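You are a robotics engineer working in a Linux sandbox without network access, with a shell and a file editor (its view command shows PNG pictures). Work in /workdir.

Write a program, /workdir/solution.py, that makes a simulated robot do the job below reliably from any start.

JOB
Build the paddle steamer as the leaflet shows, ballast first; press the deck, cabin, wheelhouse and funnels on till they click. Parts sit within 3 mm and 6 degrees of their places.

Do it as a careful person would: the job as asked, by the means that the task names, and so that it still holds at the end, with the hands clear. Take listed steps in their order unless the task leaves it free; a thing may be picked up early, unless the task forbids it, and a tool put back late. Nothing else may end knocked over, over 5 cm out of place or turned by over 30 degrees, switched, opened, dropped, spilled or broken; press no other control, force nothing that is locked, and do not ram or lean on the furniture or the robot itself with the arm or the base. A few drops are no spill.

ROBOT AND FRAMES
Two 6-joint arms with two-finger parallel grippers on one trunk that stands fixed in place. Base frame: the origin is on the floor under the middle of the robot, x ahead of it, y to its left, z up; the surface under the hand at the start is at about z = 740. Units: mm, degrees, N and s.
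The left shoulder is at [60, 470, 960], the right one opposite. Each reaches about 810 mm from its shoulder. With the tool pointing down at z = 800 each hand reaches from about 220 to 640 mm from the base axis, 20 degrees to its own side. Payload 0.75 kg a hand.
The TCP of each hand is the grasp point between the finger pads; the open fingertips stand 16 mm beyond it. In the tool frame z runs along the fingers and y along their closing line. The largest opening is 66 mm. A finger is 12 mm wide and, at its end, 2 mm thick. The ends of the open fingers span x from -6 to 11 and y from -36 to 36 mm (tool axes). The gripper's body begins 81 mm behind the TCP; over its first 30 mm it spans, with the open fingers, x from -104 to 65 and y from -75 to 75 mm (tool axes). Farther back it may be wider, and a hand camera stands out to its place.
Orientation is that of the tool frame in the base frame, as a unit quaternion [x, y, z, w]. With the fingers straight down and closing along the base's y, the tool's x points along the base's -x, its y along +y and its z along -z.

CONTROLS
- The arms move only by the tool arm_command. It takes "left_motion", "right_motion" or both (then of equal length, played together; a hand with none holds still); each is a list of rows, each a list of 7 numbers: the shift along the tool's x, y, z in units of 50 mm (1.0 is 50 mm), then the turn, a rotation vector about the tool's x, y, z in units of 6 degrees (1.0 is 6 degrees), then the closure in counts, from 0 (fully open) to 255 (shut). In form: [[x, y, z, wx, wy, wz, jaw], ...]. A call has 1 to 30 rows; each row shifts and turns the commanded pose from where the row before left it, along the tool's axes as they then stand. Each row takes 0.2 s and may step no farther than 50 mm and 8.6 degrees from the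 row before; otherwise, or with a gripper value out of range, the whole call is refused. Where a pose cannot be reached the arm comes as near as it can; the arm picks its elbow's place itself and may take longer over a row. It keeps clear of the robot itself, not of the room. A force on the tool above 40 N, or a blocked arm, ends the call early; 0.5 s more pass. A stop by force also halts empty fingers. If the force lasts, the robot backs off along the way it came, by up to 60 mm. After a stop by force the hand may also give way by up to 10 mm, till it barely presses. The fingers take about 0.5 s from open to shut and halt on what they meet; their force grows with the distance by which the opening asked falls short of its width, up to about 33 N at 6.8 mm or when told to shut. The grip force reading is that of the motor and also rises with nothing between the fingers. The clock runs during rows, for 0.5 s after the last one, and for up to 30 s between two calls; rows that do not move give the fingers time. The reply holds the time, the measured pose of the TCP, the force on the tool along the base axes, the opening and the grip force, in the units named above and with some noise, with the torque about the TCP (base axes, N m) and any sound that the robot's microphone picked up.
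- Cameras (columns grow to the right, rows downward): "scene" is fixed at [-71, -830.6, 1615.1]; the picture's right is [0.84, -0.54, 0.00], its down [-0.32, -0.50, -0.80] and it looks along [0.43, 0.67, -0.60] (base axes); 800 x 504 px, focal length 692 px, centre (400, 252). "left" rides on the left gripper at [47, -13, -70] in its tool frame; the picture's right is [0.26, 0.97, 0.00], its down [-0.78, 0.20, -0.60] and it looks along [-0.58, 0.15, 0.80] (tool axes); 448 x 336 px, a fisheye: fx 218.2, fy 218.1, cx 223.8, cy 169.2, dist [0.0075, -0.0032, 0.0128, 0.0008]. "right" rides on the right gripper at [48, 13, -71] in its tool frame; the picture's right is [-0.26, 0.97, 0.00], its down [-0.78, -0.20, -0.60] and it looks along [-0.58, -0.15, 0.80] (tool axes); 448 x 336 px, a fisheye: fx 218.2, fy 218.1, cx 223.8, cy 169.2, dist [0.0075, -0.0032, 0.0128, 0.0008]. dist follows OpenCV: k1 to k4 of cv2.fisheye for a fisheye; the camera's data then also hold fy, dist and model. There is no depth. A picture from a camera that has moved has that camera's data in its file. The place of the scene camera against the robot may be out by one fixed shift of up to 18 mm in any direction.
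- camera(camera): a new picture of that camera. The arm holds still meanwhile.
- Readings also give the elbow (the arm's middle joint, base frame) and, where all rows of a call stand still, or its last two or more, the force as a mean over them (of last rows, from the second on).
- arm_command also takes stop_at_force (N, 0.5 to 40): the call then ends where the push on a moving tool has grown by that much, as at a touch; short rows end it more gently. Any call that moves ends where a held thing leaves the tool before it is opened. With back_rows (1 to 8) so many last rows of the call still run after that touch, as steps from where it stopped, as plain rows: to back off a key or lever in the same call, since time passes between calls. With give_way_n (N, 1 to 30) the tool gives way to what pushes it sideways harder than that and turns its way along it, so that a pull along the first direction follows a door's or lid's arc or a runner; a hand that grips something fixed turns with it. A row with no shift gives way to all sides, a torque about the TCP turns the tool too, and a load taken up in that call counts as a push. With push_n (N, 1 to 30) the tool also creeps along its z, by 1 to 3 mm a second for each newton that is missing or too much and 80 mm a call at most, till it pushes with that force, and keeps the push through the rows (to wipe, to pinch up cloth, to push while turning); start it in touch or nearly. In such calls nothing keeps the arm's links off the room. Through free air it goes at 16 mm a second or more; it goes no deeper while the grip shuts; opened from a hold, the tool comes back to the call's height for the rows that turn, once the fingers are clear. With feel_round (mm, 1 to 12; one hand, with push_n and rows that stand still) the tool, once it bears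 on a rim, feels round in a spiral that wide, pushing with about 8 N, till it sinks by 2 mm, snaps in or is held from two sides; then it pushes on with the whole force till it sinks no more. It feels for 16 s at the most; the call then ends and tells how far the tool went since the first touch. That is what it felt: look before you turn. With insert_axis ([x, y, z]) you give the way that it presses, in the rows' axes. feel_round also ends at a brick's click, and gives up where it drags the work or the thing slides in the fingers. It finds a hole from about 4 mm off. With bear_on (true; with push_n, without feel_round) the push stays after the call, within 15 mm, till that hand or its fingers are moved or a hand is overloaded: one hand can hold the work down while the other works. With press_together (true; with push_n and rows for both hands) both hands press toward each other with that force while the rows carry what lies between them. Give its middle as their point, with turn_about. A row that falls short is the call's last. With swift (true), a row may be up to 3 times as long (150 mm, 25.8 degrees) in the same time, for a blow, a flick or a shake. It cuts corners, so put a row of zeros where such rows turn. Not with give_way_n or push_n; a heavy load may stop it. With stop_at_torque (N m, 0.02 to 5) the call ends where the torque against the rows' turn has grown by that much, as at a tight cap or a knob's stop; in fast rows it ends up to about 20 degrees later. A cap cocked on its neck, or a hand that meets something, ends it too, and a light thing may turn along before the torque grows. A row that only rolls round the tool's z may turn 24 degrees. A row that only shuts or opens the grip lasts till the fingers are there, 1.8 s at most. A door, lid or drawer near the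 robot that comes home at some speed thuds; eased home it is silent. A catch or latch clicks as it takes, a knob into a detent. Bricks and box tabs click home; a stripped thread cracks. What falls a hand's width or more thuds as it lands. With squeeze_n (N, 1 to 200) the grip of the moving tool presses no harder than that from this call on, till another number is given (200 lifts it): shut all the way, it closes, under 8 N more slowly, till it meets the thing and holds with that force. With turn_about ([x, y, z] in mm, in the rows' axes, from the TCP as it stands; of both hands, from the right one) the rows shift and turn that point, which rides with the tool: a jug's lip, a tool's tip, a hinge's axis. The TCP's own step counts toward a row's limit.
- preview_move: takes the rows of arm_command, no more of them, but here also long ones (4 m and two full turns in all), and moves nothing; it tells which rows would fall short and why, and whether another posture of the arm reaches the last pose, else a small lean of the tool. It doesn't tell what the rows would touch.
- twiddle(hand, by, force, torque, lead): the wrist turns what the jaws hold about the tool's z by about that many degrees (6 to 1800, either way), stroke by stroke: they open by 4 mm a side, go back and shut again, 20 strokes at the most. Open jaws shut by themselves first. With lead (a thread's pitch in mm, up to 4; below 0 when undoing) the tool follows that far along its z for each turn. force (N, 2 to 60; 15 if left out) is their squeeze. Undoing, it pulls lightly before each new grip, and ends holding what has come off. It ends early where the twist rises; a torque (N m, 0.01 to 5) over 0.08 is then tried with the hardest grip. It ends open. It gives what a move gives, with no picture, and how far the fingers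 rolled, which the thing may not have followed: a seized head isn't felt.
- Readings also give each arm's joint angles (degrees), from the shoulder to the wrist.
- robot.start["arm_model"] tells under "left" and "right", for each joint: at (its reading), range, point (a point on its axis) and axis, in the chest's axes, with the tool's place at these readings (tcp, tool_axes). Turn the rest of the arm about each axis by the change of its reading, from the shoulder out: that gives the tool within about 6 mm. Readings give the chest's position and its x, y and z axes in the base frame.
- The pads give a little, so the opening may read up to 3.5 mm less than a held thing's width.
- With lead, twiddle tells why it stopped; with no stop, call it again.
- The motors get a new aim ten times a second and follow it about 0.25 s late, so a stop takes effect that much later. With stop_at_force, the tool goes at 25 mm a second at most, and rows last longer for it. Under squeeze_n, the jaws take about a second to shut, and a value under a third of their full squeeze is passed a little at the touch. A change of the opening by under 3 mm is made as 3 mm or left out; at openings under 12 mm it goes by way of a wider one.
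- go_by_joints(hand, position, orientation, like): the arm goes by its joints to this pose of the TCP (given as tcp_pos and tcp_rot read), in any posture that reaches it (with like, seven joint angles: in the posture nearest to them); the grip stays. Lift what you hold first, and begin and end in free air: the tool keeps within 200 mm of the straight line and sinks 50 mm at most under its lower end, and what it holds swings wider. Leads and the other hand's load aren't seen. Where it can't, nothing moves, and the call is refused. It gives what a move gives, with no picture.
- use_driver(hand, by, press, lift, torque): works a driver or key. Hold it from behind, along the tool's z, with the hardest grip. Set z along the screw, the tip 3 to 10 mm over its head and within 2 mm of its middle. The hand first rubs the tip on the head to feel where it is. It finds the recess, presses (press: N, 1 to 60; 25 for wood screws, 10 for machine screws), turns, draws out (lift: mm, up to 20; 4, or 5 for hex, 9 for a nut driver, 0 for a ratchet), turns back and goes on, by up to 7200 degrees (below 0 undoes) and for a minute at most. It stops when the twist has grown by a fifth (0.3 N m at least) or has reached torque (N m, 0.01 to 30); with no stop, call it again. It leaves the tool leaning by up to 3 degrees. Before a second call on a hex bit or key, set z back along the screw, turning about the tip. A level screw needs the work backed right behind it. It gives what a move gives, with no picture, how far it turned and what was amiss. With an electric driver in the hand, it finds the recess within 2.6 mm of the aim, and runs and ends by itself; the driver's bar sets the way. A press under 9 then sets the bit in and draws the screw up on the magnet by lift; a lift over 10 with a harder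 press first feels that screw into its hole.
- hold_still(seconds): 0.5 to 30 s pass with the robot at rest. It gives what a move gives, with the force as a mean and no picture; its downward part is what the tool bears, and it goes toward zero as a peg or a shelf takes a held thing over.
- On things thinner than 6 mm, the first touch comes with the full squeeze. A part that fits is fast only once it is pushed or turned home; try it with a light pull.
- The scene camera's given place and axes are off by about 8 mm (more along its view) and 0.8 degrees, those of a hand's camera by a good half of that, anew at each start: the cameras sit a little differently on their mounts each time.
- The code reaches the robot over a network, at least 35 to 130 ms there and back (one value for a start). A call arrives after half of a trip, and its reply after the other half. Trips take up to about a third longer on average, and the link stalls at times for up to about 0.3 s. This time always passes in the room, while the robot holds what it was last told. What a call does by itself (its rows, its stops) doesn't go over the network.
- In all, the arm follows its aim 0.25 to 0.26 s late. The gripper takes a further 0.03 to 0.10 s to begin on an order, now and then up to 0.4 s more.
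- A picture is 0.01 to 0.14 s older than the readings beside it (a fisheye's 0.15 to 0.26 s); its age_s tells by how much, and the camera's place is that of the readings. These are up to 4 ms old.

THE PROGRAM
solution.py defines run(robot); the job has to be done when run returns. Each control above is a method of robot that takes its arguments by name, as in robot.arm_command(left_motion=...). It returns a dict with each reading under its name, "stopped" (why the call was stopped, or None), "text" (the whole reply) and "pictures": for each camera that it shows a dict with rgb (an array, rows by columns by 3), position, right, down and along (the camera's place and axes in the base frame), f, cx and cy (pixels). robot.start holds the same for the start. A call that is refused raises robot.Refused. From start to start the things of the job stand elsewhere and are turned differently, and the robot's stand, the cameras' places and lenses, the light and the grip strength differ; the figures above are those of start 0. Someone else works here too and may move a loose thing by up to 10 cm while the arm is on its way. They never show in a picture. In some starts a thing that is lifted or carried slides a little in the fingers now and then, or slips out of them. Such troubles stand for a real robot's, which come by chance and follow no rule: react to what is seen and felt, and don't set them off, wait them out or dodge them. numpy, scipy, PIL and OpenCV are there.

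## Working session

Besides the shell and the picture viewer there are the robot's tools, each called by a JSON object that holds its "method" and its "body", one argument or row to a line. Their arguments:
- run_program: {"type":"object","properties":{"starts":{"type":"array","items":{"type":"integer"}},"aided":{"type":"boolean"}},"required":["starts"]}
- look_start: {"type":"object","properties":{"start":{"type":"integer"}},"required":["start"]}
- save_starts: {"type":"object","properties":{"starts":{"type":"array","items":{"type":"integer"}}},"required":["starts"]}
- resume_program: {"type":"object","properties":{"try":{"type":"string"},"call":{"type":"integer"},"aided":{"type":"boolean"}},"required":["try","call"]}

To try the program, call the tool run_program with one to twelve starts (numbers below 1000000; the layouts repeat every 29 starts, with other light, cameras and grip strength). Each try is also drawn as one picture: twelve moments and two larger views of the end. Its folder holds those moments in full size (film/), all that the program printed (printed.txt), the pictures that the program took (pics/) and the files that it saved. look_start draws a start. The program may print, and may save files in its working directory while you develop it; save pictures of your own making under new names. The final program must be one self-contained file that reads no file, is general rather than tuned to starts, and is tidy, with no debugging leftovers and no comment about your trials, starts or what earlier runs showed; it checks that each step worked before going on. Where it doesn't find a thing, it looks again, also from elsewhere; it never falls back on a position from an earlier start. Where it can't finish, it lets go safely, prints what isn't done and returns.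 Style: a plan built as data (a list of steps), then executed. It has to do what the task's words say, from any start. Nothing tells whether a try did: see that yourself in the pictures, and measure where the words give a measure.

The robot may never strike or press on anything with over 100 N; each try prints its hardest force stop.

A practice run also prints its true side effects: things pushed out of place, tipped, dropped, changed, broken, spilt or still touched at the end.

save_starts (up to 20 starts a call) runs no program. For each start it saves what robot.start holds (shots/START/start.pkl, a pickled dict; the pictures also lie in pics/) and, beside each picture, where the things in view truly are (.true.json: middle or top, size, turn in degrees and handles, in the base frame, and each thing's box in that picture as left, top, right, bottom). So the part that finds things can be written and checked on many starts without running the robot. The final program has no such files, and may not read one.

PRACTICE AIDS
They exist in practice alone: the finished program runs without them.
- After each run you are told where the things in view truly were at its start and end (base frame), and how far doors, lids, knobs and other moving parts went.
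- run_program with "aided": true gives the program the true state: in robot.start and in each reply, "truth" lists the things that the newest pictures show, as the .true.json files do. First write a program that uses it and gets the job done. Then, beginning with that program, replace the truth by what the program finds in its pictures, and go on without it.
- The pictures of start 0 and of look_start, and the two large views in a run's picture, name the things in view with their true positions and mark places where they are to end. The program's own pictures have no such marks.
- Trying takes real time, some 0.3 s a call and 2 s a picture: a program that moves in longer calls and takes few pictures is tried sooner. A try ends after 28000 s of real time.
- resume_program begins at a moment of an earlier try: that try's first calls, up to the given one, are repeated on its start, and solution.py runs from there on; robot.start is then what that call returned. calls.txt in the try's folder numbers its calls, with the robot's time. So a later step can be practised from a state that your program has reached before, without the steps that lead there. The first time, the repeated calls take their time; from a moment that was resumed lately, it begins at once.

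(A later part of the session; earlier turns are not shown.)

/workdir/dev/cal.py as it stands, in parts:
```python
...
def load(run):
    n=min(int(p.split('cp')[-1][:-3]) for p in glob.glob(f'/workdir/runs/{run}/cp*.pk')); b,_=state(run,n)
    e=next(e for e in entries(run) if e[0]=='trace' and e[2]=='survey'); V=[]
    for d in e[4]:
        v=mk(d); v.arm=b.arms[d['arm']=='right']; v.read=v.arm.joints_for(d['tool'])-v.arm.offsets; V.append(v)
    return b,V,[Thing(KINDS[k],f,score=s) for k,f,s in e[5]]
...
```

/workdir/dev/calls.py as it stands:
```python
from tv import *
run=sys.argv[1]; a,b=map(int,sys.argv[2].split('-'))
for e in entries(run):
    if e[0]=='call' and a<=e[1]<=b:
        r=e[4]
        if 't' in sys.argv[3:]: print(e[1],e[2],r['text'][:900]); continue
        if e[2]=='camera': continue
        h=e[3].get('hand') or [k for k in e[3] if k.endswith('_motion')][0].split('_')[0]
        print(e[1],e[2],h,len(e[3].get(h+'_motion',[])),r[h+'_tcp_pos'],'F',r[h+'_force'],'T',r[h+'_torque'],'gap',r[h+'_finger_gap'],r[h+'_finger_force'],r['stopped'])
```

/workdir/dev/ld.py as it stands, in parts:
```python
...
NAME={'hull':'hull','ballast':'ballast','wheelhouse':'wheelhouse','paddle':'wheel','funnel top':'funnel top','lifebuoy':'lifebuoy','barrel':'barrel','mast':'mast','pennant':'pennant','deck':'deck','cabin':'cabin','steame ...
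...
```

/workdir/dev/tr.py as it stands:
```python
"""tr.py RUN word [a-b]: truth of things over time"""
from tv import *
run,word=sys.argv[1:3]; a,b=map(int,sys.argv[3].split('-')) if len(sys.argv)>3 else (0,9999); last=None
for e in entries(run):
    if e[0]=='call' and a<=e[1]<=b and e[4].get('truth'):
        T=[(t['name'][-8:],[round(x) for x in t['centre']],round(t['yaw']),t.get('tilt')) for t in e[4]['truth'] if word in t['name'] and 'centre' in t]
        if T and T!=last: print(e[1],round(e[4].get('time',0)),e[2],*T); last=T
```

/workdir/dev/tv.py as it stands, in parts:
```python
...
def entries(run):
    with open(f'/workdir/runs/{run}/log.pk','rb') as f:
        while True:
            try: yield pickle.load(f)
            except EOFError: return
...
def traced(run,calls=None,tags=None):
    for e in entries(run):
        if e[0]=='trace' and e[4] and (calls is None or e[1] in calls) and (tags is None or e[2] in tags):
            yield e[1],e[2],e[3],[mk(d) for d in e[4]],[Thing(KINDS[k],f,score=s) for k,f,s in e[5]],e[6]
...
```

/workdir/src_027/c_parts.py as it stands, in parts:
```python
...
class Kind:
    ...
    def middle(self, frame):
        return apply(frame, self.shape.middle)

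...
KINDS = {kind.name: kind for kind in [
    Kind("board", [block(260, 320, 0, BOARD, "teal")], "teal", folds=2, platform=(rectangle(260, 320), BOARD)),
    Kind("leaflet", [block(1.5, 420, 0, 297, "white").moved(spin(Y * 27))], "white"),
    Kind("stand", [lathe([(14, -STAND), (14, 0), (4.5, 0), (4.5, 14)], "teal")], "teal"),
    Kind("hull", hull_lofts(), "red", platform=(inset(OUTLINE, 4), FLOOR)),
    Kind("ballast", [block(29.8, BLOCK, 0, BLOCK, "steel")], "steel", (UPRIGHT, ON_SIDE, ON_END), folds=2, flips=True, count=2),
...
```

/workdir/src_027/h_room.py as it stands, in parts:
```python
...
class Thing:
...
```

View /workdir/v/m.png

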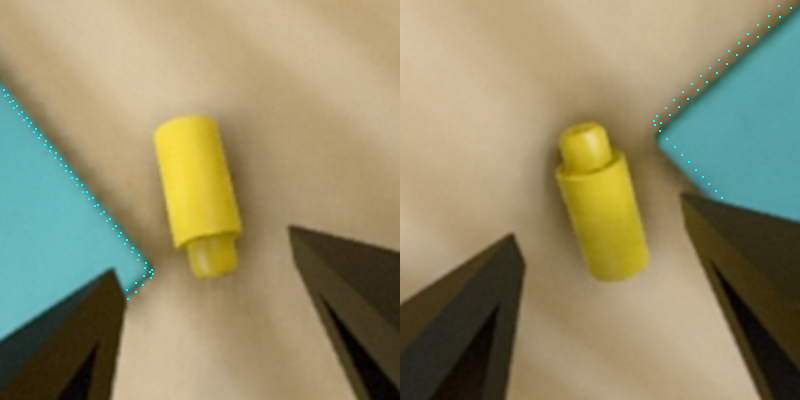

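```bash
cd /workdir/dev; export OMP_NUM_THREADS=1 OPENBLAS_NUM_THREADS=1; python - <<'E'
from tv import *
last={}
for e in entries('027_start67'):
    if e[0]=='call' and e[4].get('truth'):
        for t in e[4]['truth']:
            if 'centre' in t and (not any(k in t['name'] for k in NAME) or 'hull' in t['name'] and e[1]<160):
                v=([round(x) for x in t['centre']],round(t['yaw']),t.get('tilt'))
                if last.get(t['name'])!=v: print(e[1],e[2],t['name'],v); last[t['name']]=v
E
sed -n 1,40p ../runs/027_start67/trace.txt | cut -c1-170; cat ../src/l_survey.py
```

```text
1 go_by_joints toy steamer hull ([495, 39, 760], -9, 0)
69 camera steamer leaflet ([805, -50, 873], -90, 0)
74 arm_command small toy parts board ([540, -330, 751], -90, 0)
76 arm_command large toy parts board ([611, 354, 746], -106, 0)
142 arm_command toy steamer hull ([495, 39, 761], -10, 0)
143 arm_command toy steamer hull ([495, 40, 784], -9, 5)
144 arm_command toy steamer hull ([477, 56, 760], 54, 0)
333 camera small toy parts board ([538, -347, 751], -93, 0)
380 camera small toy parts board ([539, -346, 751], -93, 0)
444 arm_command small toy parts board ([538, -346, 751], -93, 0)
74 147s calibrated  n[8] worst[4.91] offsets[0.5 -0.3 -0.1 -1.6 -0.2 -3.2 0.9 0.3 -0.5 -2.2 -1.7 1.4]
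74 147s calibrated  n[30] worst[6.57] offsets[0.7 -0.1 -0.5 -1.7 -0.2 -3.1 0.8 0.2 -0.4 -2.4 -1.7 1.4]
74 147s survey  
80 182s find cabin score[1.58]
90 209s find mast score[0.79]
93 217s seek mast 
96 223s seek mast 
99 230s seek mast 
102 237s seek mast 
109 251s find mast score[0.98]
115 265s find mast score[0.97]
123 285s find ballast score[1.29 1.24]
129 294s find ballast score[1.27 1.21]
129 294s counted  
129 294s == hull cpu[43.74]
135 304s find hull score[1.71]
138 312s last hull score[1.45] moved[-1.0 0.7 -0.3 -0.6 -0.1 0.1] cost[0.27] tilt[14.86]
142 318s grip hull gap[3.50] width[3.50] miss[0.9 0.7 -0.8 -0.1 0.1 -0.1] shut[0.1 -0.6 -0.3 0.2 -0.1 0.0]
144 324s   ! stopped in row 14 (left hand): the held thing left the tool; the commanded pose is now the measured one [] 
144 324s MISHAP the left arm fell short: stopped in row 14 (left hand): the held thing left the tool; the commanded pose is now the measured one 
144 324s == hull cpu[47.48]
151 336s find hull score[1.70]
158 353s find hull score[1.55]
161 362s last hull score[1.47] moved[0.1 2.0 0.6 0.6 -0.3 0.1] cost[0.13] tilt[7.69]
164 366s grip hull gap[3.50] width[3.50] miss[-0.5 0.2 -1.5 0.0 0.0 0.1] shut[-0.1 -0.9 -0.2 0.3 -0.0 0.0]
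167 374s held hull best[3] q[1.4 1.7 1.7 1.8 1.5 1.5] change[0.2 0.5 0.3 -3.8 -2.4 0.5] grip[] plumb[0.1 -0.0 1.0]
167 374s put hull tilt[6.36] at[280.0 -40.0 740.0]
170 378s down  miss[0.1 0.7 -1.0 0.2 0.1 -0.1]
173 383s == hull cpu[51.94]
178 391s find hull score[1.75]
178 391s == fore ballast cpu[53.02]
184 404s find ballast score[1.28 1.24]
187 414s last ballast score[1.32] moved[0.5 2.6 -0.0 0.3 -0.3 0.0] cost[0.93] tilt[0.20]
190 418s grip ballast gap[19.10] width[20] miss[-0.0 -0.0 -1.1 -0.0 0.1 -0.2] shut[0.1 -0.1 -0.0 0.0 0.1 -0.1]
193 425s held ballast best[0] q[0.9 0.9 0.9 0.9 0.7 0.6] change[0.3 0.1 0.2 0.3 -0.5 0.0] grip[] plumb[0.0 0.0 1.0]
193 425s boat  q[0.75] length[366.72] moved[0.5 1.7 -0.3 0.2 1.4 0.1] z[-1.47]
193 425s aim fore ballast off[-2.7 -1.6 29.4 0.6 -1.5 -0.4]
199 432s held ballast best[0] q[0.8 0.8 0.8 0.8 0.4 0.4] change[0.4 0.1 0.2 0.4 -0.3 -0.0] grip[] plumb[0.0 0.0 1.0]
199 432s boat  q[0.76] length[352.16] moved[-0.0 -0.1 -0.3 0.2 -0.2 0.0] z[-1.81]
199 432s aim fore ballast off[0.1 1.5 9.4 -0.2 0.0 -0.0]
# ---------------------------------------------------------------- the first look round, and calibration

OFFSET_DOUBT = np.array([1.2, 0.6, 0.6, 3, 2.5, 3])
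CELL = 4
TABLE_CELLS = np.stack(np.meshgrid(*(np.arange(a, b, CELL) for a, b in zip(TABLE_FROM, TABLE_TO)), TABLE + BOARD), -1)[:, :, 0]
WOOD = np.array([1.15, 1, 0.74])


def balance_white(arm, views):
    """Sets the camera's gains so that the table's wood has its usual colour."""
    wood = []
    for view in views:
        pixels = view.project(TABLE_CELLS[10:-10, 10:-50])
        colours = sample(view.rgb, pixels[view.shows(pixels) & (sample(view.open, pixels) == 1)])
        hue, saturation, value = cv2.cvtColor(colours[None] / 255, cv2.COLOR_RGB2HSV)[0].T
        wood.append(colours[(abs(hue - 40) < 18) & (saturation > 0.12) & (value > 0.3)])
    wood = np.vstack(wood)
    arm.gains = arm.gains * WOOD / np.median(wood / wood[:, 1:2], 0)
    for view in views:
        view.develop(arm.gains)


def find_mount(arm, views):
    """Finds how the camera sits on the hand, from where the fingers show in its pictures."""
    for view in views:
        view.frame, view.fingers = arm.mount, []
    about_camera = lever(-arm.mount[:3, 3])
    found = fit(views, [(fingers(views[0].gap), pose())], pose(), about_camera @ doubt(4.5, 0.3) @ about_camera.T,
                ((30, 12), (20, 8), *FAR[2:]), limit=600)
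    arm.mount = inverse(found.frame) @ arm.mount
    for view in views:
        arm.placed(view)


def paint_map(views, paint):
    """How much each cell of the table looks like the paint; near pictures count most."""
    total, weight = 0, 1e-3
    for view in views:
        pixels = view.project(TABLE_CELLS)
        clear = view.shows(pixels) * sample(view.open, pixels) * (300 / np.linalg.norm(TABLE_CELLS - view.eye, axis=-1)) ** 4
        total, weight = total + clear * sample(view.like(paint), pixels), weight + clear
    return total / weight


def hull_spot(views):
    red = cv2.blur(paint_map(views, "red"), (110 // CELL, 110 // CELL))
    return TABLE_CELLS[np.unravel_index(red.argmax(), red.shape)] - BOARD * Z


def find_boards(views):
    teal = cv2.morphologyEx((paint_map(views, "teal") > 0.5).astype(np.uint8), cv2.MORPH_CLOSE, np.ones((3, 3)))
    boards = []
    for outline in cv2.findContours(teal, cv2.RETR_EXTERNAL, cv2.CHAIN_APPROX_SIMPLE)[0]:
        middle, (length, width), yaw = cv2.minAreaRect(outline)
        if min(length, width) * CELL > 180:
            guess = pose([*TABLE_FROM + np.array(middle) * CELL, TABLE], turn(Z * (yaw + 90 * (length > width))))
            found = fit(views, [(KINDS["board"].shape, pose())], guess, doubt([15, 15, 0.1], [0.1, 0.1, 5]), FAR[1:-1],
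                        wobble=doubt(2, 0.7), limit=200)
            boards.append(Thing(KINDS["board"], found.frame))
    return boards


def find_leaflet(views):
    """Tries places for the leaflet, and takes the one with most white just within its outline and least just beyond."""
    kind = KINDS["leaflet"]
    foot = [(0, y, 10, 0, y, -20) for y in range(-200, 201, 40)]
    sides = [(0, 198 * side, z, 0, 225 * side, z) for side in (1, -1) for z in (10, 40, 70)]
    probes = apply(spin(Y * 27), np.reshape(foot + sides, (-1, 3)))
    probes[:, 0] += np.minimum(probes[:, 2], 0)
    probes[:, 2] = np.maximum(probes[:, 2], 0)
    frames = np.array([pose([x, y, TABLE], turn(Z * yaw)) for x in range(560, 840, 10) for y in range(-300, 301, 20)
                       for yaw in range(-12, 13, 4)])
    points, total, weight = apply(frames, probes), 0, 0.1
    for view in views:
        pixels = view.project(points)
        clear = view.shows(pixels) * sample(view.open, pixels) * (300 / np.linalg.norm(points - view.eye, axis=-1)) ** 2
        total, weight = total + clear * sample(view.like("white"), pixels), weight + clear
    white = total / weight
    guess = frames[(white[:, ::2] * (1 - white[:, 1::2])).sum(1).argmax()]
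    return Thing(kind, fit(views, [(kind.shape, pose())], guess, doubt([10, 15, 0.1], [0.1, 1, 3]), FAR[1:-1],
                           wobble=doubt(2, 0.7), limit=200).frame)


def sighting(view, landmark, starts, prior, schedule):
    """What one picture tells of a landmark: its pose against the camera, and a weight for the errors of that."""
    solids = [(landmark.kind.shape, pose())]
    found = max((fit([view], solids, start, prior, schedule, limit=300) for start in starts), key=lambda f: f.quality)
    found = fit([view], solids, found.frame, doubt(15, 5), NEAR, limit=900)
    if found.quality < 0.38 or found.length < (450 if landmark.kind.name == "hull" else 120):
        return []
    arm = lever(found.frame[:3, 3] - view.eye)
    spread = np.linalg.inv(found.evidence + 1e-4 * np.eye(6)) + doubt(0.5, [0.7, 0.7, 0.2]) + arm @ doubt(0.4, 0.1) @ arm.T
    return [(view, landmark, inverse(view.frame) @ found.frame, np.linalg.cholesky(np.linalg.inv(spread)).T)]


def calibrate(arms, sightings):
    """Finds the joints' offsets and the landmarks' places that make the sightings agree; returns the worst miss."""
    views, seen, relatives, weights = zip(*sightings)
    landmarks, reads = list(dict.fromkeys(seen)), np.array([view.read for view in views])
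    which, owners = [landmarks.index(landmark) for landmark in seen], [arms.index(view.arm) for view in views]

    def unpack(values):
        frames = [nudged(landmark.frame, np.array([x, y, 0, 0, 0, yaw]) * 30)
                  for landmark, (x, y, yaw) in zip(landmarks, values[12:].reshape(-1, 3))]
        return values[:12].reshape(2, 6) * OFFSET_DOUBT, np.array(frames)

    def misses(values):
        offsets, frames = unpack(values)
        cameras = np.array([arm.pose_at(reads + offset) @ arm.mount for arm, offset in zip(arms, offsets)])
        errors = difference(cameras[owners, np.arange(len(views))] @ relatives, frames[which])
        return np.r_[np.einsum("nij,nj->ni", weights, errors).ravel(), values]

    values = np.zeros(12 + 3 * len(landmarks))
    for loss in ("soft_l1", "cauchy"):
        values = least_squares(misses, values, loss=loss, f_scale=2, max_nfev=30).x
    worst, (offsets, frames) = abs(misses(values)).max(), unpack(values)
    for arm, offset in zip(arms, offsets):
        arm.offsets = offset
    for landmark, frame in zip(landmarks, frames):
        landmark.frame = frame
    trace("calibrated", "", n=len(views), worst=worst, offsets=offsets.ravel())  # DEV
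    return worst


def look(room, arm, point, distance, earlier=(), floor=TABLE + 70):
    """Takes a picture of a point, from a side unlike those of the earlier pictures."""
    tool = viewpoint(room, arm, point, distance, [view.fingers[0][1] for view in earlier if view.arm is arm], floor)
    if tool is None:
        raise Mishap(f"the {arm.name} camera cannot look there")
    arm.set_opening(WIDEST, at_once=False)
    travel(room, arm, tool, floor - 5)
    return arm.snap()


def table_spots(arm):
    """Points on an arm's half of the table whose surroundings together cover it."""
    return [np.array([x, y * arm.side, TABLE]) for x, y in ((330, 200), (310, 450), (520, 450), (700, 450), (720, 260), (560, 210))]


def sight_hull(room, arms, hull, views):
    """Close looks at the hull. The arms take turns, so that the sightings disagree if it is moved meanwhile."""
    sightings = []
    for arm, count in ((arms[1], 2), (arms[0], 4), (arms[1], 2)):
        arm.offsets = np.zeros(6)
        for _ in range(count):
            view = look(room, arm, hull.middle, 170, views, TABLE + 95)
            views.append(view)
            starts = guesses(view, hull.kind, view.project(hull_spot([view])), 90, TABLE)
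            for found in sighting(view, hull, starts, doubt(15, 5), FAR):
                sightings.append(found)
                seen = view.frame @ found[2]
                hull.frame = hull.kind.resting(turn(Z * heading(seen[:, 0])), np.r_[hull.kind.middle(seen)[:2], TABLE])
        park(room, arm)
    return sightings


def survey(room, arms):
    """Looks over the whole table with each camera, calibrates the arms, and finds what stands there."""
    views = []
    for arm, other in (arms, arms[::-1]):
        park(room, other)
        for spot in table_spots(arm):
            views.append(look(room, arm, spot, 235, views, TABLE + 125))
        balance_white(arm, views[-6:])
        find_mount(arm, views[-6:])
    hull = Thing(KINDS["hull"], pose(hull_spot(views)))
    for tolerance in (14, 14, np.inf):
        sightings = sight_hull(room, arms, hull, views)
        if len(sightings) >= 3 and calibrate(arms, sightings) < tolerance:
            break
    else:
        raise Mishap("the hull was not found")
    room.boards = find_boards([view.arm.placed(view) for view in views])
    calibrate(arms, [found for view in views for landmark in [*room.boards, hull]
                     for found in sighting(view, landmark, [landmark.frame], doubt(4, 1.5), MEDIUM)])
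    room.leaflet, room.loose = [find_leaflet([view.arm.placed(view) for view in views])], [hull]
    scan(room, views)
    trace("survey", "", views, [(t.kind.name, t.frame, t.score) for t in room.boards + room.leaflet + room.loose])  # DEV
```

```bash
cd /workdir/dev; export OMP_NUM_THREADS=1 OPENBLAS_NUM_THREADS=1; sed -n '/^2[6-9][0-9] /,/^340/p' ../runs/027_start67/trace.txt | cut -c1-170 | head -50; python calls.py 027_start67 316-334;  python tr.py 027_start67 "board" 290-340 | cut -c1-200;  python tr.py 027_start67 "lifebuoy" 1-400 | cut -c1-200 | head; python tr.py 027_start67 "barrel" 1-400 | cut -c1-200 | head -20
```

```text
264 562s find deck score[1.57]
267 571s last deck score[1.18] moved[0.7 -0.7 1.1 -0.4 -0.2 -0.1] cost[4.44] tilt[30.54]
271 577s grip deck gap[15.90] width[16.20] miss[-1.1 -0.1 -0.9 -0.2 -0.2 0.2] shut[0.3 -0.3 -0.1 0.1 0.1 -0.1]
275 587s held deck best[0] q[1.1 1.0 1.0 0.7 0.7 0.7] change[0.4 0.1 -0.6 0.4 0.0 -0.1] grip[] plumb[0.5 -0.0 0.9]
275 587s put deck tilt[30.15] at[360.0 280.0 750.0]
278 592s down  miss[0.6 0.6 1.0 0.2 0.0 -0.1]
281 596s == deck cpu[77.11]
286 605s find deck score[1.10]
290 620s last deck score[0.94] moved[0.2 1.4 0.5 0.7 0.5 0.0] cost[0.03] tilt[0.09]
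294 625s grip deck gap[38.30] width[38.30] miss[-0.1 0.1 -0.6 -0.0 -0.1 0.1] shut[-0.1 -0.0 -0.1 0.0 -0.0 0.1]
298 635s held deck best[0] q[1.1 1.1 1.1 1.1 0.8 0.8] change[-0.1 0.0 -0.1 0.3 -0.0 -0.1] grip[] plumb[0.0 -0.0 1.0]
298 635s boat  q[0.00] length[0.00] moved[0.0 0.0 1.8 -0.0 0.8 0.0] z[0.00]
298 635s aim deck off[-0.7 -0.7 29.0 0.1 0.4 -0.1]
301 639s held deck best[0] q[1.2 1.2 1.2 1.2 0.9 0.9] change[-0.2 -0.0 3.3 -0.3 0.1 -0.0] grip[] plumb[0.0 -0.0 1.0]
301 639s boat  q[0.87] length[122.21] moved[0.9 -2.6 2.0 -0.0 0.9 -0.5] z[0.16]
301 639s aim deck off[65.4 2.6 24.4 0.1 -1.0 0.5]
307 647s held deck best[1] q[1.0 1.0 1.0 1.0 0.8 0.8] change[-0.2 0.0 3.5 -0.1 0.0 -0.0] grip[] plumb[0.0 -0.0 1.0]
307 647s boat  q[0.00] length[0.00] moved[0.0 0.0 -0.2 -0.0 -0.1 -0.0] z[0.00]
307 647s aim deck off[-0.1 0.1 10.0 -0.1 0.0 0.0]
307 647s over  off[-0.1 0.1 10.0]
308 649s in  off[-0.7 1.7 2.7] want[2]
309 651s seat  off[0.2 -0.6 0.5]
310 652s press  push[10] F[-0.2 -1.2 10.6] went[0.1 0.2 -0.5 -0.0 -0.1 -0.1]
311 653s press  push[15] F[-1.2 0.3 14.9] went[0.2 0.3 -0.5 0.1 -0.2 -0.1]
312 654s   !  ['heard: snap'] 
312 654s press  push[20] F[0.2 -1.9 20.2] went[0.0 0.5 -1.7 0.1 -0.1 -0.1]
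316 658s boat  q[0.44] length[507.88] moved[-0.1 0.4 -1.4 -0.1 -0.5 -0.1] z[-1.22]
316 658s == port barrel cpu[84.94]
323 674s find barrel score[1.29 1.25]
326 683s last barrel score[1.19] moved[-0.3 0.2 -0.3 -0.1 -0.1 -0.2] cost[0.36] tilt[0.03]
329 687s grip barrel gap[18.30] width[20.20] miss[-0.8 0.6 -0.8 -0.0 0.2 -0.2] shut[-0.3 -1.0 -0.3 0.3 -0.2 -0.0]
333 697s held barrel best[0] q[1.3 1.2 1.2 1.2 1.0 1.1] change[-0.2 0.0 0.2 -0.0 0.2 0.0] grip[] plumb[-0.0 0.0 1.0]
333 697s boat  q[0.51] length[455.04] moved[-0.4 0.3 1.7 0.3 0.3 -0.2] z[0.44]
333 697s aim port barrel off[-1.2 -1.1 26.8 -0.5 0.2 0.3]
339 704s held barrel best[0] q[1.3 1.2 1.2 1.2 1.1 1.0] change[-0.2 0.1 0.2 -0.0 0.2 0.0] grip[] plumb[-0.0 0.0 1.0]
339 704s boat  q[0.51] length[441.08] moved[0.0 0.3 -0.1 0.1 0.0 0.0] z[0.33]
339 704s aim port barrel off[0.1 -0.8 11.0 -0.2 -0.2 0.2]
340 706s over  off[0.4 -0.4 11.1]
317 arm_command left 22 [296.9, 451.7, 945.8] F [0.5, -0.3, -1.0] T [-0.01, -0.02, 0.02] gap 46.1 0.1 None
318 go_by_joints right 0 [292.2, -446.0, 949.6] F [0.3, -0.2, 0.5] T [-0.05, 0.02, -0.04] gap 66.1 0.1 None
319 arm_command right 15 [463.8, -400.4, 835.9] F [0.7, -0.1, -0.3] T [0.0, 0.02, 0.02] gap 66.1 0.1 None
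321 go_by_joints right 0 [463.9, -400.8, 836.0] F [0.2, 0.2, -0.5] T [0.03, 0.02, 0.0] gap 66.1 0.1 None
322 arm_command right 21 [472.6, -413.4, 835.6] F [0.0, 0.7, -0.7] T [-0.01, 0.04, 0.0] gap 66.1 0.1 None
324 go_by_joints right 0 [472.5, -413.3, 835.6] F [1.4, -0.5, -0.3] T [-0.01, 0.06, 0.02] gap 66.1 0.0 None
325 arm_command right 26 [463.9, -405.0, 807.6] F [0.4, 0.9, -0.1] T [0.02, 0.03, 0.0] gap 42.0 0.1 None
327 go_by_joints right 0 [463.8, -405.1, 807.6] F [-0.4, 0.2, -0.1] T [0.01, -0.07, 0.0] gap 42.0 0.1 None
328 arm_command right 6 [462.6, -406.0, 779.1] F [0.0, -0.6, -0.5] T [0.01, 0.04, -0.03] gap 42.0 0.1 None
329 arm_command right 2 [463.5, -405.5, 779.4] F [1.1, -0.8, 1.1] T [-0.03, 0.04, 0.02] gap 18.3 32.9 None
330 arm_command right 6 [463.9, -405.7, 809.4] F [0.2, -0.2, -0.2] T [0.01, -0.03, -0.02] gap 18.3 32.7 None
331 arm_command right 30 [301.6, -89.5, 837.9] F [0.4, -0.1, 1.9] T [0.03, -0.03, -0.01] gap 18.3 33.0 None
332 arm_command right 3 [301.0, -90.6, 836.0] F [-2.2, -0.6, -1.7] T [-0.03, -0.03, 0.0] gap 18.3 33.4 None
334 go_by_joints right 0 [301.5, -89.5, 836.2] F [0.7, 2.7, -0.9] T [-0.06, 0.02, -0.02] gap 18.3 32.6 None
333 0 camera ('ts board', [538, -347, 751], -93, 0)
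1 1 go_by_joints ('lifebuoy', [500, -245, 760], -90, 0) ('lifebuoy', [500, -325, 760], -90, 0)
64 0 camera ('lifebuoy', [500, -325, 760], -90, 0)
90 0 camera ('lifebuoy', [500, -245, 760], -90, 0) ('lifebuoy', [500, -325, 760], -90, 0)
93 0 camera ('lifebuoy', [500, -325, 760], -90, 0)
96 0 camera ('lifebuoy', [500, -245, 760], -90, 0) ('lifebuoy', [500, -325, 760], -90, 0)
108 251 arm_command ('lifebuoy', [502, -260, 760], -93, 0) ('lifebuoy', [498, -340, 760], -93, 0)
333 0 camera ('lifebuoy', [498, -340, 760], -93, 0)
345 0 camera ('lifebuoy', [502, -260, 760], -93, 0) ('lifebuoy', [498, -340, 760], -93, 0)
347 0 camera ('lifebuoy', [498, -340, 760], -93, 0)
367 0 camera ('lifebuoy', [502, -260, 760], -93, 0) ('lifebuoy', [498, -340, 760], -93, 0)
1 1 go_by_joints ('y barrel', [470, -395, 762], -17, 0) ('y barrel', [349, -396, 750], -90, 90)
108 251 arm_command ('y barrel', [465, -408, 762], -20, 0) ('y barrel', [349, -396, 750], -90, 90)
330 689 arm_command ('y barrel', [465, -408, 792], -20, 1) ('y barrel', [349, -396, 750], -90, 90)
331 696 arm_command ('y barrel', [296, -82, 819], -141, 1) ('y barrel', [349, -396, 750], -90, 90)
332 697 arm_command ('y barrel', [296, -83, 817], -141, 1) ('y barrel', [349, -396, 750], -90, 90)
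334 698 go_by_joints ('y barrel', [296, -82, 818], -141, 1) ('y barrel', [349, -396, 750], -90, 90)
335 700 arm_command ('y barrel', [296, -82, 802], -141, 1) ('y barrel', [349, -396, 750], -90, 90)
336 701 arm_command ('y barrel', [296, -83, 802], -141, 1) ('y barrel', [349, -396, 750], -90, 90)
338 704 arm_command ('y barrel', [297, -83, 802], -141, 1) ('y barrel', [349, -396, 750], -90, 90)
341 708 arm_command ('y barrel', [296, -82, 792], -141, 1) ('y barrel', [349, -396, 750], -90, 90)
342 709 arm_command ('y barrel', [297, -81, 792], -141, 0) ('y barrel', [349, -396, 750], -90, 90)
356 736 arm_command ('y barrel', [297, -81, 792], -141, 0) ('y barrel', [348, -397, 750], -90, 90)
357 738 arm_command ('y barrel', [297, -81, 792], -141, 0) ('y barrel', [348, -397, 780], -89, 90)
358 743 arm_command ('y barrel', [297, -81, 792], -141, 0) ('y barrel', [351, -360, 776], 2, 90)
361 746 arm_command ('y barrel', [297, -81, 792], -141, 0) ('y barrel', [354, -359, 757], 3, 89)
362 748 arm_command ('y barrel', [297, -81, 792], -141, 0) ('y barrel', [352, -360, 750], 3, 89)
364 750 arm_command ('y barrel', [297, -81, 792], -141, 0) ('y barrel', [352, -360, 750], 0, 90)
377 773 arm_command ('y barrel', [297, -81, 792], -141, 0) ('y barrel', [352, -360, 750], 2, 90)
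378 774 arm_command ('y barrel', [297, -81, 792], -141, 0) ('y barrel', [352, -360, 779], 3, 90)
379 781 arm_command ('y barrel', [297, -81, 792], -141, 0) ('y barrel', [353, -357, 779], 94, 1)
```

```bash
cd /workdir/dev; export OMP_NUM_THREADS=1 OPENBLAS_NUM_THREADS=1; python calls.py 027_start67 84-116;  python tr.py 027_start67 "mast" 1-130 | cut -c1-200; python - <<'E'
from tv import *
for n,tag,name,V,T,k in traced('027_start67',None,('survey','find','seek')):
    if n<120: print(n,tag,name,[(t.middle.round(),round(t.score,2),t.frame[:3,2].round(1)) for t in T if t.kind.name=='mast'])
E
python tv.py 027_start67 90,109,115
```

```text
84 go_by_joints right 0 [298.5, -450.7, 952.0] F [-0.3, -0.5, 0.0] T [0.01, -0.02, 0.0] gap 66.1 0.0 None
85 arm_command right 22 [646.5, -180.8, 852.5] F [-0.4, -0.9, -0.3] T [-0.01, 0.0, 0.01] gap 66.1 0.1 None
87 go_by_joints right 0 [646.5, -180.8, 852.6] F [1.6, 0.6, -0.2] T [-0.03, 0.02, -0.02] gap 66.1 0.0 None
88 arm_command right 30 [661.2, -192.4, 857.7] F [-4.2, -2.3, 1.1] T [-0.03, 0.0, 0.04] gap 66.1 0.0 None
89 arm_command right 5 [661.7, -192.9, 858.6] F [-1.8, -0.5, -0.1] T [0.02, -0.03, 0.0] gap 66.1 0.1 None
91 go_by_joints right 0 [662.0, -192.6, 859.4] F [1.4, 1.0, 0.0] T [0.02, 0.04, 0.01] gap 66.1 0.1 None
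92 arm_command right 18 [614.0, -178.6, 921.3] F [1.1, 0.4, -0.9] T [0.01, 0.01, 0.0] gap 66.1 0.1 None
94 go_by_joints right 0 [614.0, -178.2, 921.1] F [3.7, 2.8, 0.1] T [-0.04, 0.05, -0.01] gap 66.1 0.1 None
95 arm_command right 13 [644.5, -268.8, 872.8] F [-4.1, -2.2, -0.2] T [0.0, -0.02, 0.06] gap 66.1 0.1 None
97 go_by_joints right 0 [644.7, -268.6, 873.0] F [1.5, 0.9, 0.2] T [0.01, 0.09, -0.03] gap 66.1 0.1 None
98 arm_command right 30 [506.7, -175.7, 874.6] F [1.0, 1.0, -0.2] T [-0.02, 0.03, 0.02] gap 66.1 0.2 None
100 go_by_joints right 0 [506.6, -175.9, 874.7] F [0.4, -0.9, -0.5] T [0.05, -0.04, 0.02] gap 66.1 0.1 None
101 arm_command right 20 [661.3, -512.0, 877.7] F [-2.3, 0.1, -0.9] T [-0.03, -0.02, -0.03] gap 66.1 0.0 None
103 go_by_joints right 0 [660.7, -512.4, 878.1] F [-0.5, 0.1, 0.2] T [0.05, 0.01, 0.04] gap 66.1 0.2 None
104 arm_command right 30 [589.9, -364.2, 846.2] F [3.3, 0.2, -0.7] T [0.04, 0.0, 0.07] gap 66.1 0.0 None
105 arm_command right 1 [590.0, -364.0, 846.4] F [-0.6, -0.1, -0.7] T [-0.05, 0.0, -0.02] gap 66.1 0.0 None
107 go_by_joints right 0 [590.0, -363.9, 846.4] F [0.9, 1.0, 0.3] T [-0.05, 0.0, 0.01] gap 66.1 0.3 None
108 arm_command right 20 [571.4, -401.7, 844.0] F [1.4, 3.1, 4.9] T [-0.18, -0.11, 0.1] gap 65.8 0.0 None
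110 go_by_joints right 0 [571.3, -401.8, 844.1] F [-0.3, 0.1, 0.5] T [-0.03, -0.07, -0.01] gap 66.1 0.0 None
111 arm_command right 18 [604.8, -419.0, 858.6] F [4.6, 1.1, -0.9] T [0.02, 0.01, -0.02] gap 66.1 0.0 None
113 go_by_joints right 0 [604.8, -419.0, 858.6] F [1.4, 0.0, -0.3] T [0.0, -0.05, 0.0] gap 66.1 0.0 None
114 arm_command right 27 [614.9, -402.2, 860.7] F [1.9, 0.3, 0.1] T [-0.02, -0.05, 0.02] gap 66.1 0.0 None
116 go_by_joints right 0 [614.3, -402.4, 860.6] F [-1.2, -0.2, -0.6] T [0.01, -0.07, -0.03] gap 66.1 0.1 None
1 1 go_by_joints ('toy mast', [610, -410, 796], -90, 0)
101 237 arm_command ('toy mast', [610, -415, 796], -90, 8)
104 245 arm_command ('toy mast', [606, -407, 796], -94, 7)
108 251 arm_command ('toy mast', [601, -435, 796], -100, 8)
114 265 arm_command ('toy mast', [605, -434, 796], -99, 5)
74 survey  [(array([ 709., -151.,  746.]), np.float64(0.66), array([-0.,  1.,  0.]))]
80 find cabin [(array([ 709., -151.,  746.]), np.float64(0.66), array([-0.,  1.,  0.]))]
90 find mast [(array([ 709., -160.,  746.]), np.float64(0.79), array([0., 1., 0.]))]
93 seek mast [(array([ 709., -160.,  746.]), np.float64(0.79), array([0., 1., 0.]))]
96 seek mast [(array([ 709., -160.,  746.]), np.float64(0.79), array([0., 1., 0.]))]
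99 seek mast [(array([ 709., -160.,  746.]), np.float64(0.79), array([0., 1., 0.]))]
102 seek mast [(array([ 596., -362.,  754.]), np.float64(1.0), array([-0.4,  0.9,  0. ]))]
109 find mast [(array([ 615., -410.,  796.]), np.float64(0.98), array([-0., -0.,  1.]))]
115 find mast [(array([ 607., -436.,  796.]), np.float64(0.97), array([-0.,  0.,  1.]))]
```

View /workdir/v/m.png

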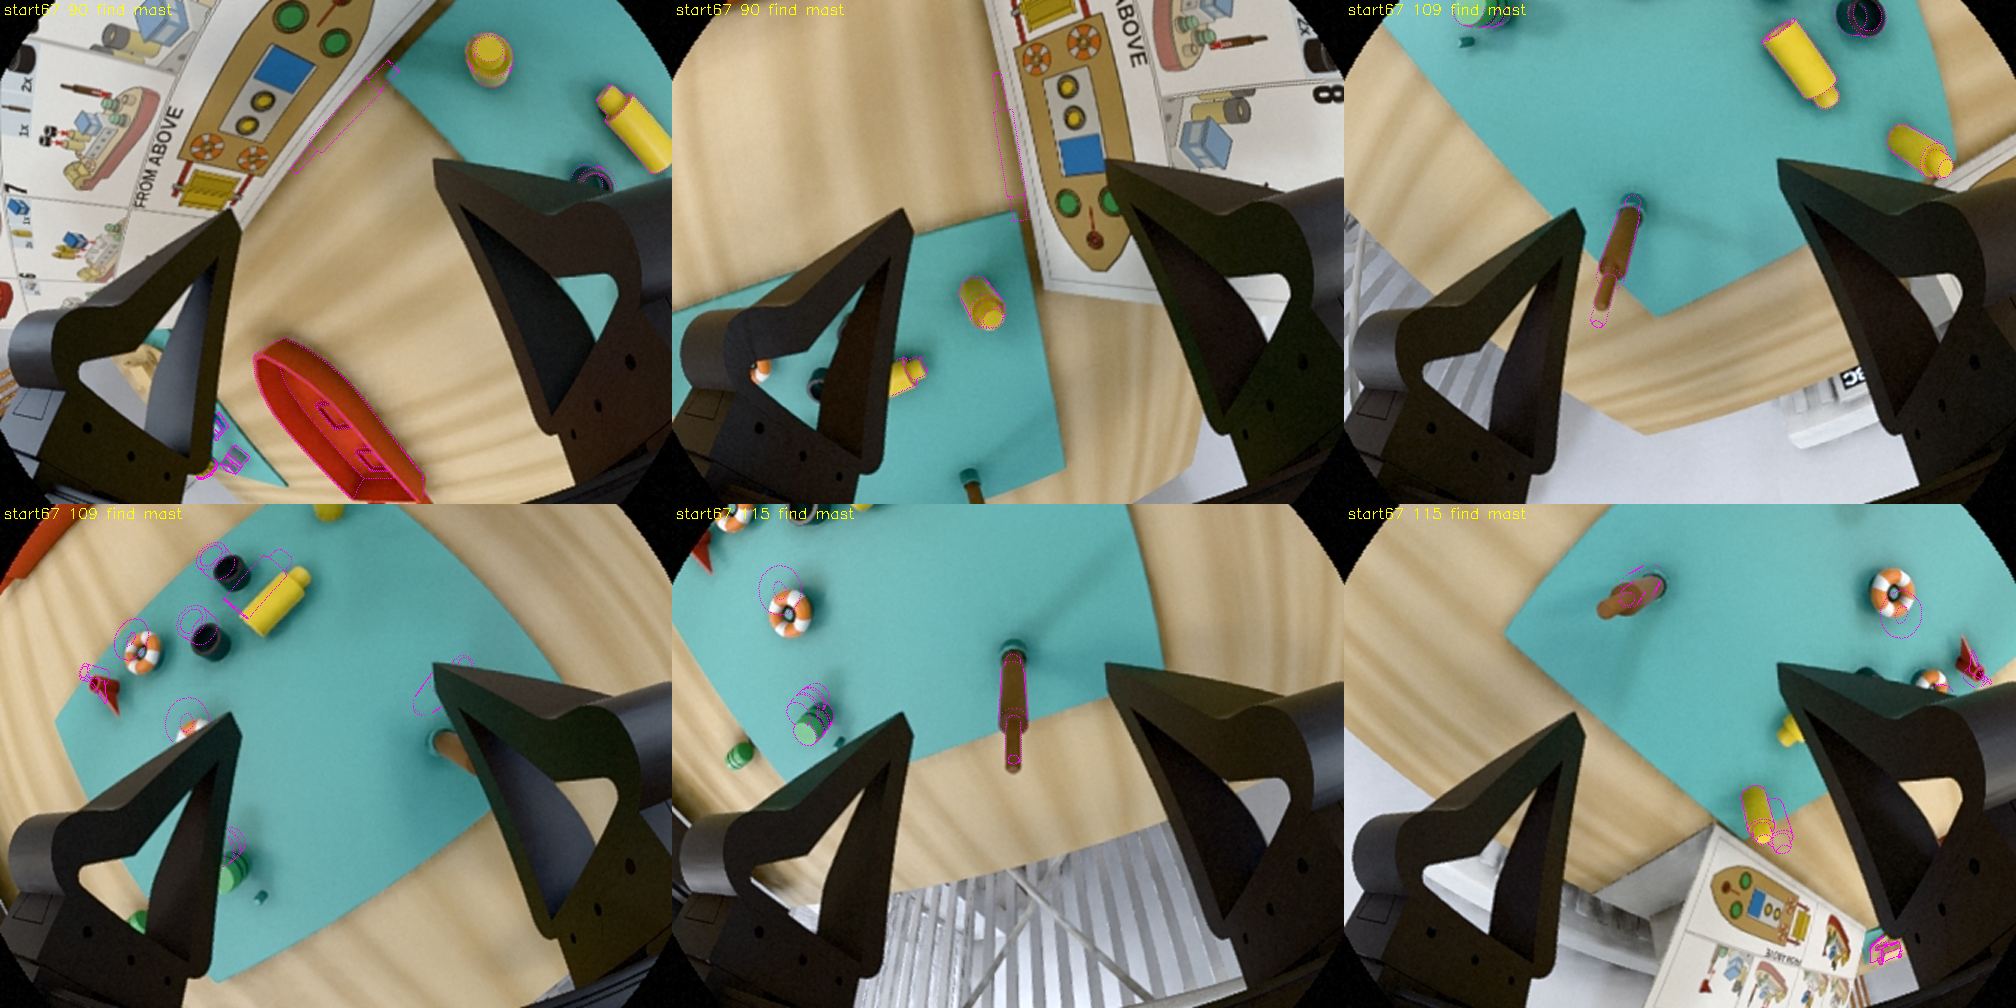

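```bash
cd /workdir/dev; export OMP_NUM_THREADS=1 OPENBLAS_NUM_THREADS=1; cat > q11.py <<'E'
from tv import *
import glob
A=pickle.load(open('/workdir/allt.pkl','rb'))
for p in sorted(glob.glob('/workdir/runs/02[3-7]_start*')):
    run=os.path.basename(p); s=int(run.split('start')[1])
    if not os.path.exists(p+'/log.pk'): continue
    tr=[t for t in A[s%29] if 'mast' in t['name']]
    for e in entries(run):
        if e[0]=='trace' and e[2]=='survey':
            m=[Thing(KINDS[k],f,score=sc) for k,f,sc in e[5] if k=='mast']
            print(run,[(t.middle.round().tolist(),round(t.score,2)) for t in m],[(t['centre'],t['tilt']) for t in tr]); break
E
python q11.py; cat ../src/f_search.py; grep -n "brown" ../src/d_view.py; python tv.py 027_start67 74
```

```text
023_start30 [([611.0, -461.0, 796.0], np.float64(1.25))] [([610.0, -460.0, 796.0], 0)]
023_start31 [([614.0, -472.0, 796.0], np.float64(1.18))] [([605.0, -469.0, 796.0], 0)]
023_start35 [([610.0, -363.0, 796.0], np.float64(1.33))] [([610.0, -360.0, 796.0], 0)]
023_start44 [([607.0, -462.0, 796.0], np.float64(1.25))] [([610.0, -460.0, 796.0], 0)]
023_start52 [([613.0, -367.0, 796.0], np.float64(1.35))] [([610.0, -360.0, 796.0], 0)]
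023_start54 [([618.0, -360.0, 796.0], np.float64(1.12))] [([610.0, -360.0, 796.0], 0)]
023_start56 [([608.0, -465.0, 796.0], np.float64(1.16))] [([610.0, -460.0, 796.0], 0)]
023_start57 [] [([610.0, -410.0, 796.0], 0)]
024_start29 [([613.0, -361.0, 796.0], np.float64(1.26))] [([610.0, -360.0, 796.0], 0)]
024_start33 [([613.0, -360.0, 796.0], np.float64(1.16))] [([610.0, -360.0, 796.0], 0)]
024_start34 [([610.0, -359.0, 796.0], np.float64(1.12))] [([610.0, -360.0, 796.0], 0)]
024_start36 [] [([610.0, -410.0, 796.0], 0)]
024_start37 [([652.0, -154.0, 746.0], np.float64(0.72))] [([610.0, -360.0, 796.0], 0)]
024_start38 [([711.0, -153.0, 746.0], np.float64(0.77))] [([610.0, -410.0, 796.0], 0)]
024_start40 [([614.0, -462.0, 796.0], np.float64(1.32))] [([610.0, -460.0, 796.0], 0)]
024_start42 [([612.0, -359.0, 796.0], np.float64(1.13))] [([610.0, -360.0, 796.0], 0)]
026_start43 [([612.0, -359.0, 796.0], np.float64(1.19))] [([610.0, -360.0, 796.0], 0)]
026_start45 [([615.0, -463.0, 796.0], np.float64(1.26))] [([610.0, -460.0, 796.0], 0)]
026_start46 [([616.0, -358.0, 796.0], np.float64(1.22))] [([610.0, -360.0, 796.0], 0)]
026_start47 [([616.0, -360.0, 796.0], np.float64(1.25))] [([610.0, -360.0, 796.0], 0)]
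026_start49 [([610.0, -362.0, 796.0], np.float64(1.27))] [([610.0, -360.0, 796.0], 0)]
026_start50 [([619.0, -461.0, 796.0], np.float64(1.23))] [([610.0, -460.0, 796.0], 0)]
026_start51 [([608.0, -367.0, 796.0], np.float64(1.28))] [([610.0, -360.0, 796.0], 0)]
026_start53 [([615.0, -461.0, 796.0], np.float64(1.3))] [([610.0, -460.0, 796.0], 0)]
026_start55 [([613.0, -361.0, 796.0], np.float64(1.36))] [([610.0, -360.0, 796.0], 0)]
026_start65 [([683.0, -202.0, 746.0], np.float64(0.67))] [([610.0, -410.0, 796.0], 0)]
027_start58 [([614.0, -359.0, 796.0], np.float64(1.26))] [([610.0, -360.0, 796.0], 0)]
027_start59 [([614.0, -460.0, 796.0], np.float64(1.17))] [([610.0, -460.0, 796.0], 0)]
027_start60 [([611.0, -471.0, 796.0], np.float64(1.23))] [([605.0, -469.0, 796.0], 0)]
027_start61 [([617.0, -358.0, 796.0], np.float64(1.31))] [([610.0, -360.0, 796.0], 0)]
027_start62 [([614.0, -359.0, 796.0], np.float64(1.13))] [([610.0, -360.0, 796.0], 0)]
027_start63 [([610.0, -360.0, 796.0], np.float64(1.32))] [([610.0, -360.0, 796.0], 0)]
027_start64 [([611.0, -362.0, 796.0], np.float64(1.23))] [([610.0, -360.0, 796.0], 0)]
027_start66 [([610.0, -368.0, 796.0], np.float64(1.16))] [([610.0, -360.0, 796.0], 0)]
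027_start67 [([709.0, -151.0, 746.0], np.float64(0.66))] [([610.0, -410.0, 796.0], 0)]
027_start68 [([620.0, -359.0, 796.0], np.float64(1.23))] [([610.0, -360.0, 796.0], 0)]
027_start70 [([622.0, -455.0, 796.0], np.float64(1.25))] [([610.0, -460.0, 796.0], 0)]
027_start77 [([619.0, -359.0, 796.0], np.float64(1.18))] [([610.0, -360.0, 796.0], 0)]
# ---------------------------------------------------------------- finding things in pictures


def silhouette(kind, frame, project, size):
    """A picture of the part's lofts, each in its own grey."""
    image = np.zeros(size, np.uint8)
    for number, loft in enumerate(kind.lofts):
        corners = np.round(project(apply(frame, loft.rings.reshape(-1, 3))) * 16).astype(np.int32)
        cv2.fillConvexPoly(image, cv2.convexHull(corners), 200 if number else 100, cv2.LINE_8, 4)
    return image


def grain(image, softness):
    """The strength and direction of an image's edges, in two channels that ignore which side is brighter."""
    image = np.atleast_3d(cv2.GaussianBlur(image.astype(np.float32), (0, 0), 0.7))
    across, down = (np.atleast_3d(cv2.Sobel(image, -1, *order)) / 8 for order in ((1, 0), (0, 1)))
    power = (across ** 2 + down ** 2).mean(2, keepdims=True)
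    return np.dstack([(across ** 2 - down ** 2).mean(2), (2 * across * down).mean(2)]) / (power + softness ** 2)


def guesses(view, kind, pixel, span, ground, rest=UPRIGHT, lean=np.eye(3), count=2):
    """The poses, lying on the ground within the span of where the pixel looks, that best explain the picture there."""
    height = kind.middle(kind.resting(lean @ turn(rest), ground * Z))[2]
    level = view.on_level(pixel, height)
    spot, cell = np.r_[level[:2], ground], kind.shape.radius / (26 if kind.shape.radius > 45 else 15)
    slant = np.linalg.norm(level - view.eye) / max(view.eye[2] - height, 1)
    half, slack = int(kind.shape.radius * min(slant, 2.2) * 1.15 / cell) + 3, int(span / cell) + 1
    steps = np.arange(-half - slack, half + slack + 1) * cell
    pixels = view.project(level + steps[None, :, None] * X + steps[:, None, None] * Y)
    open_ = view.shows(pixels) * sample(view.open, pixels)
    paint = (sample(view.like(kind.paint), pixels) - 0.5) * open_
    lines = grain(np.log(sample(view.rgb, pixels) + 30), 0.03) * cv2.erode(open_, np.ones((5, 5)))[..., None]
    scene = np.dstack([paint, cv2.GaussianBlur(lines, (0, 0), 1)]).astype(np.float32)

    def project(points):
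        rays = points - view.eye
        flat = view.eye + rays * ((height - view.eye[2]) / np.minimum(rays[:, 2:], -1))
        return np.clip((flat - level)[:, :2] / cell + half, -1000, 1000)

    upright = abs(turn(rest)[2, 2])
    arc = 360 / (kind.folds or 360) if upright > 0.99 else 180 if kind.flips and upright < 0.1 else 360
    found = []
    for yaw in np.arange(0, arc, 5 if kind.shape.radius > 100 else 15):
        frame = kind.resting(lean @ turn(Z * yaw) @ turn(rest), spot)
        drawn = painted = silhouette(kind, frame, project, (2 * half + 1,) * 2)
        if kind.paint == "steel":       # only its top shows the metal; the sides mirror the table
            painted = silhouette(kind, pose(Z * (2 * height - ground), np.diag([1, 1, 0])) @ frame, project, drawn.shape)
        inside, edges = (painted > 0).astype(np.float32), grain(drawn, 8)
        ring = cv2.dilate(inside, np.ones((5, 5))) - inside
        region = inside / (inside.sum() + 1) - ring / (ring.sum() + 1)
        template = np.dstack([region * (0.4 if kind.paint == "tan" else 1), edges / ((edges ** 2).sum() + 1)])
        _, score, _, place = cv2.minMaxLoc(cv2.matchTemplate(scene, template.astype(np.float32), cv2.TM_CCORR))
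        found.append((score, yaw, shifted(frame, np.r_[np.subtract(place, slack), 0] * cell)))
    best = []
    for _, yaw, frame in sorted(found, key=lambda entry: -entry[0]):
        if all(abs((yaw - other + arc / 2) % arc - arc / 2) > 25 for other, _ in best):
            best.append((yaw, frame))
    return [frame for _, frame in best[:count]]
9:    "brown": ((13, 52), (0.36, 2), (0.1, 0.5)),
26:SHEEN = {"yellow": "glare", "steel": "sky", "black": "slate", "brown": "orange"}     # how a paint can look in the light
```

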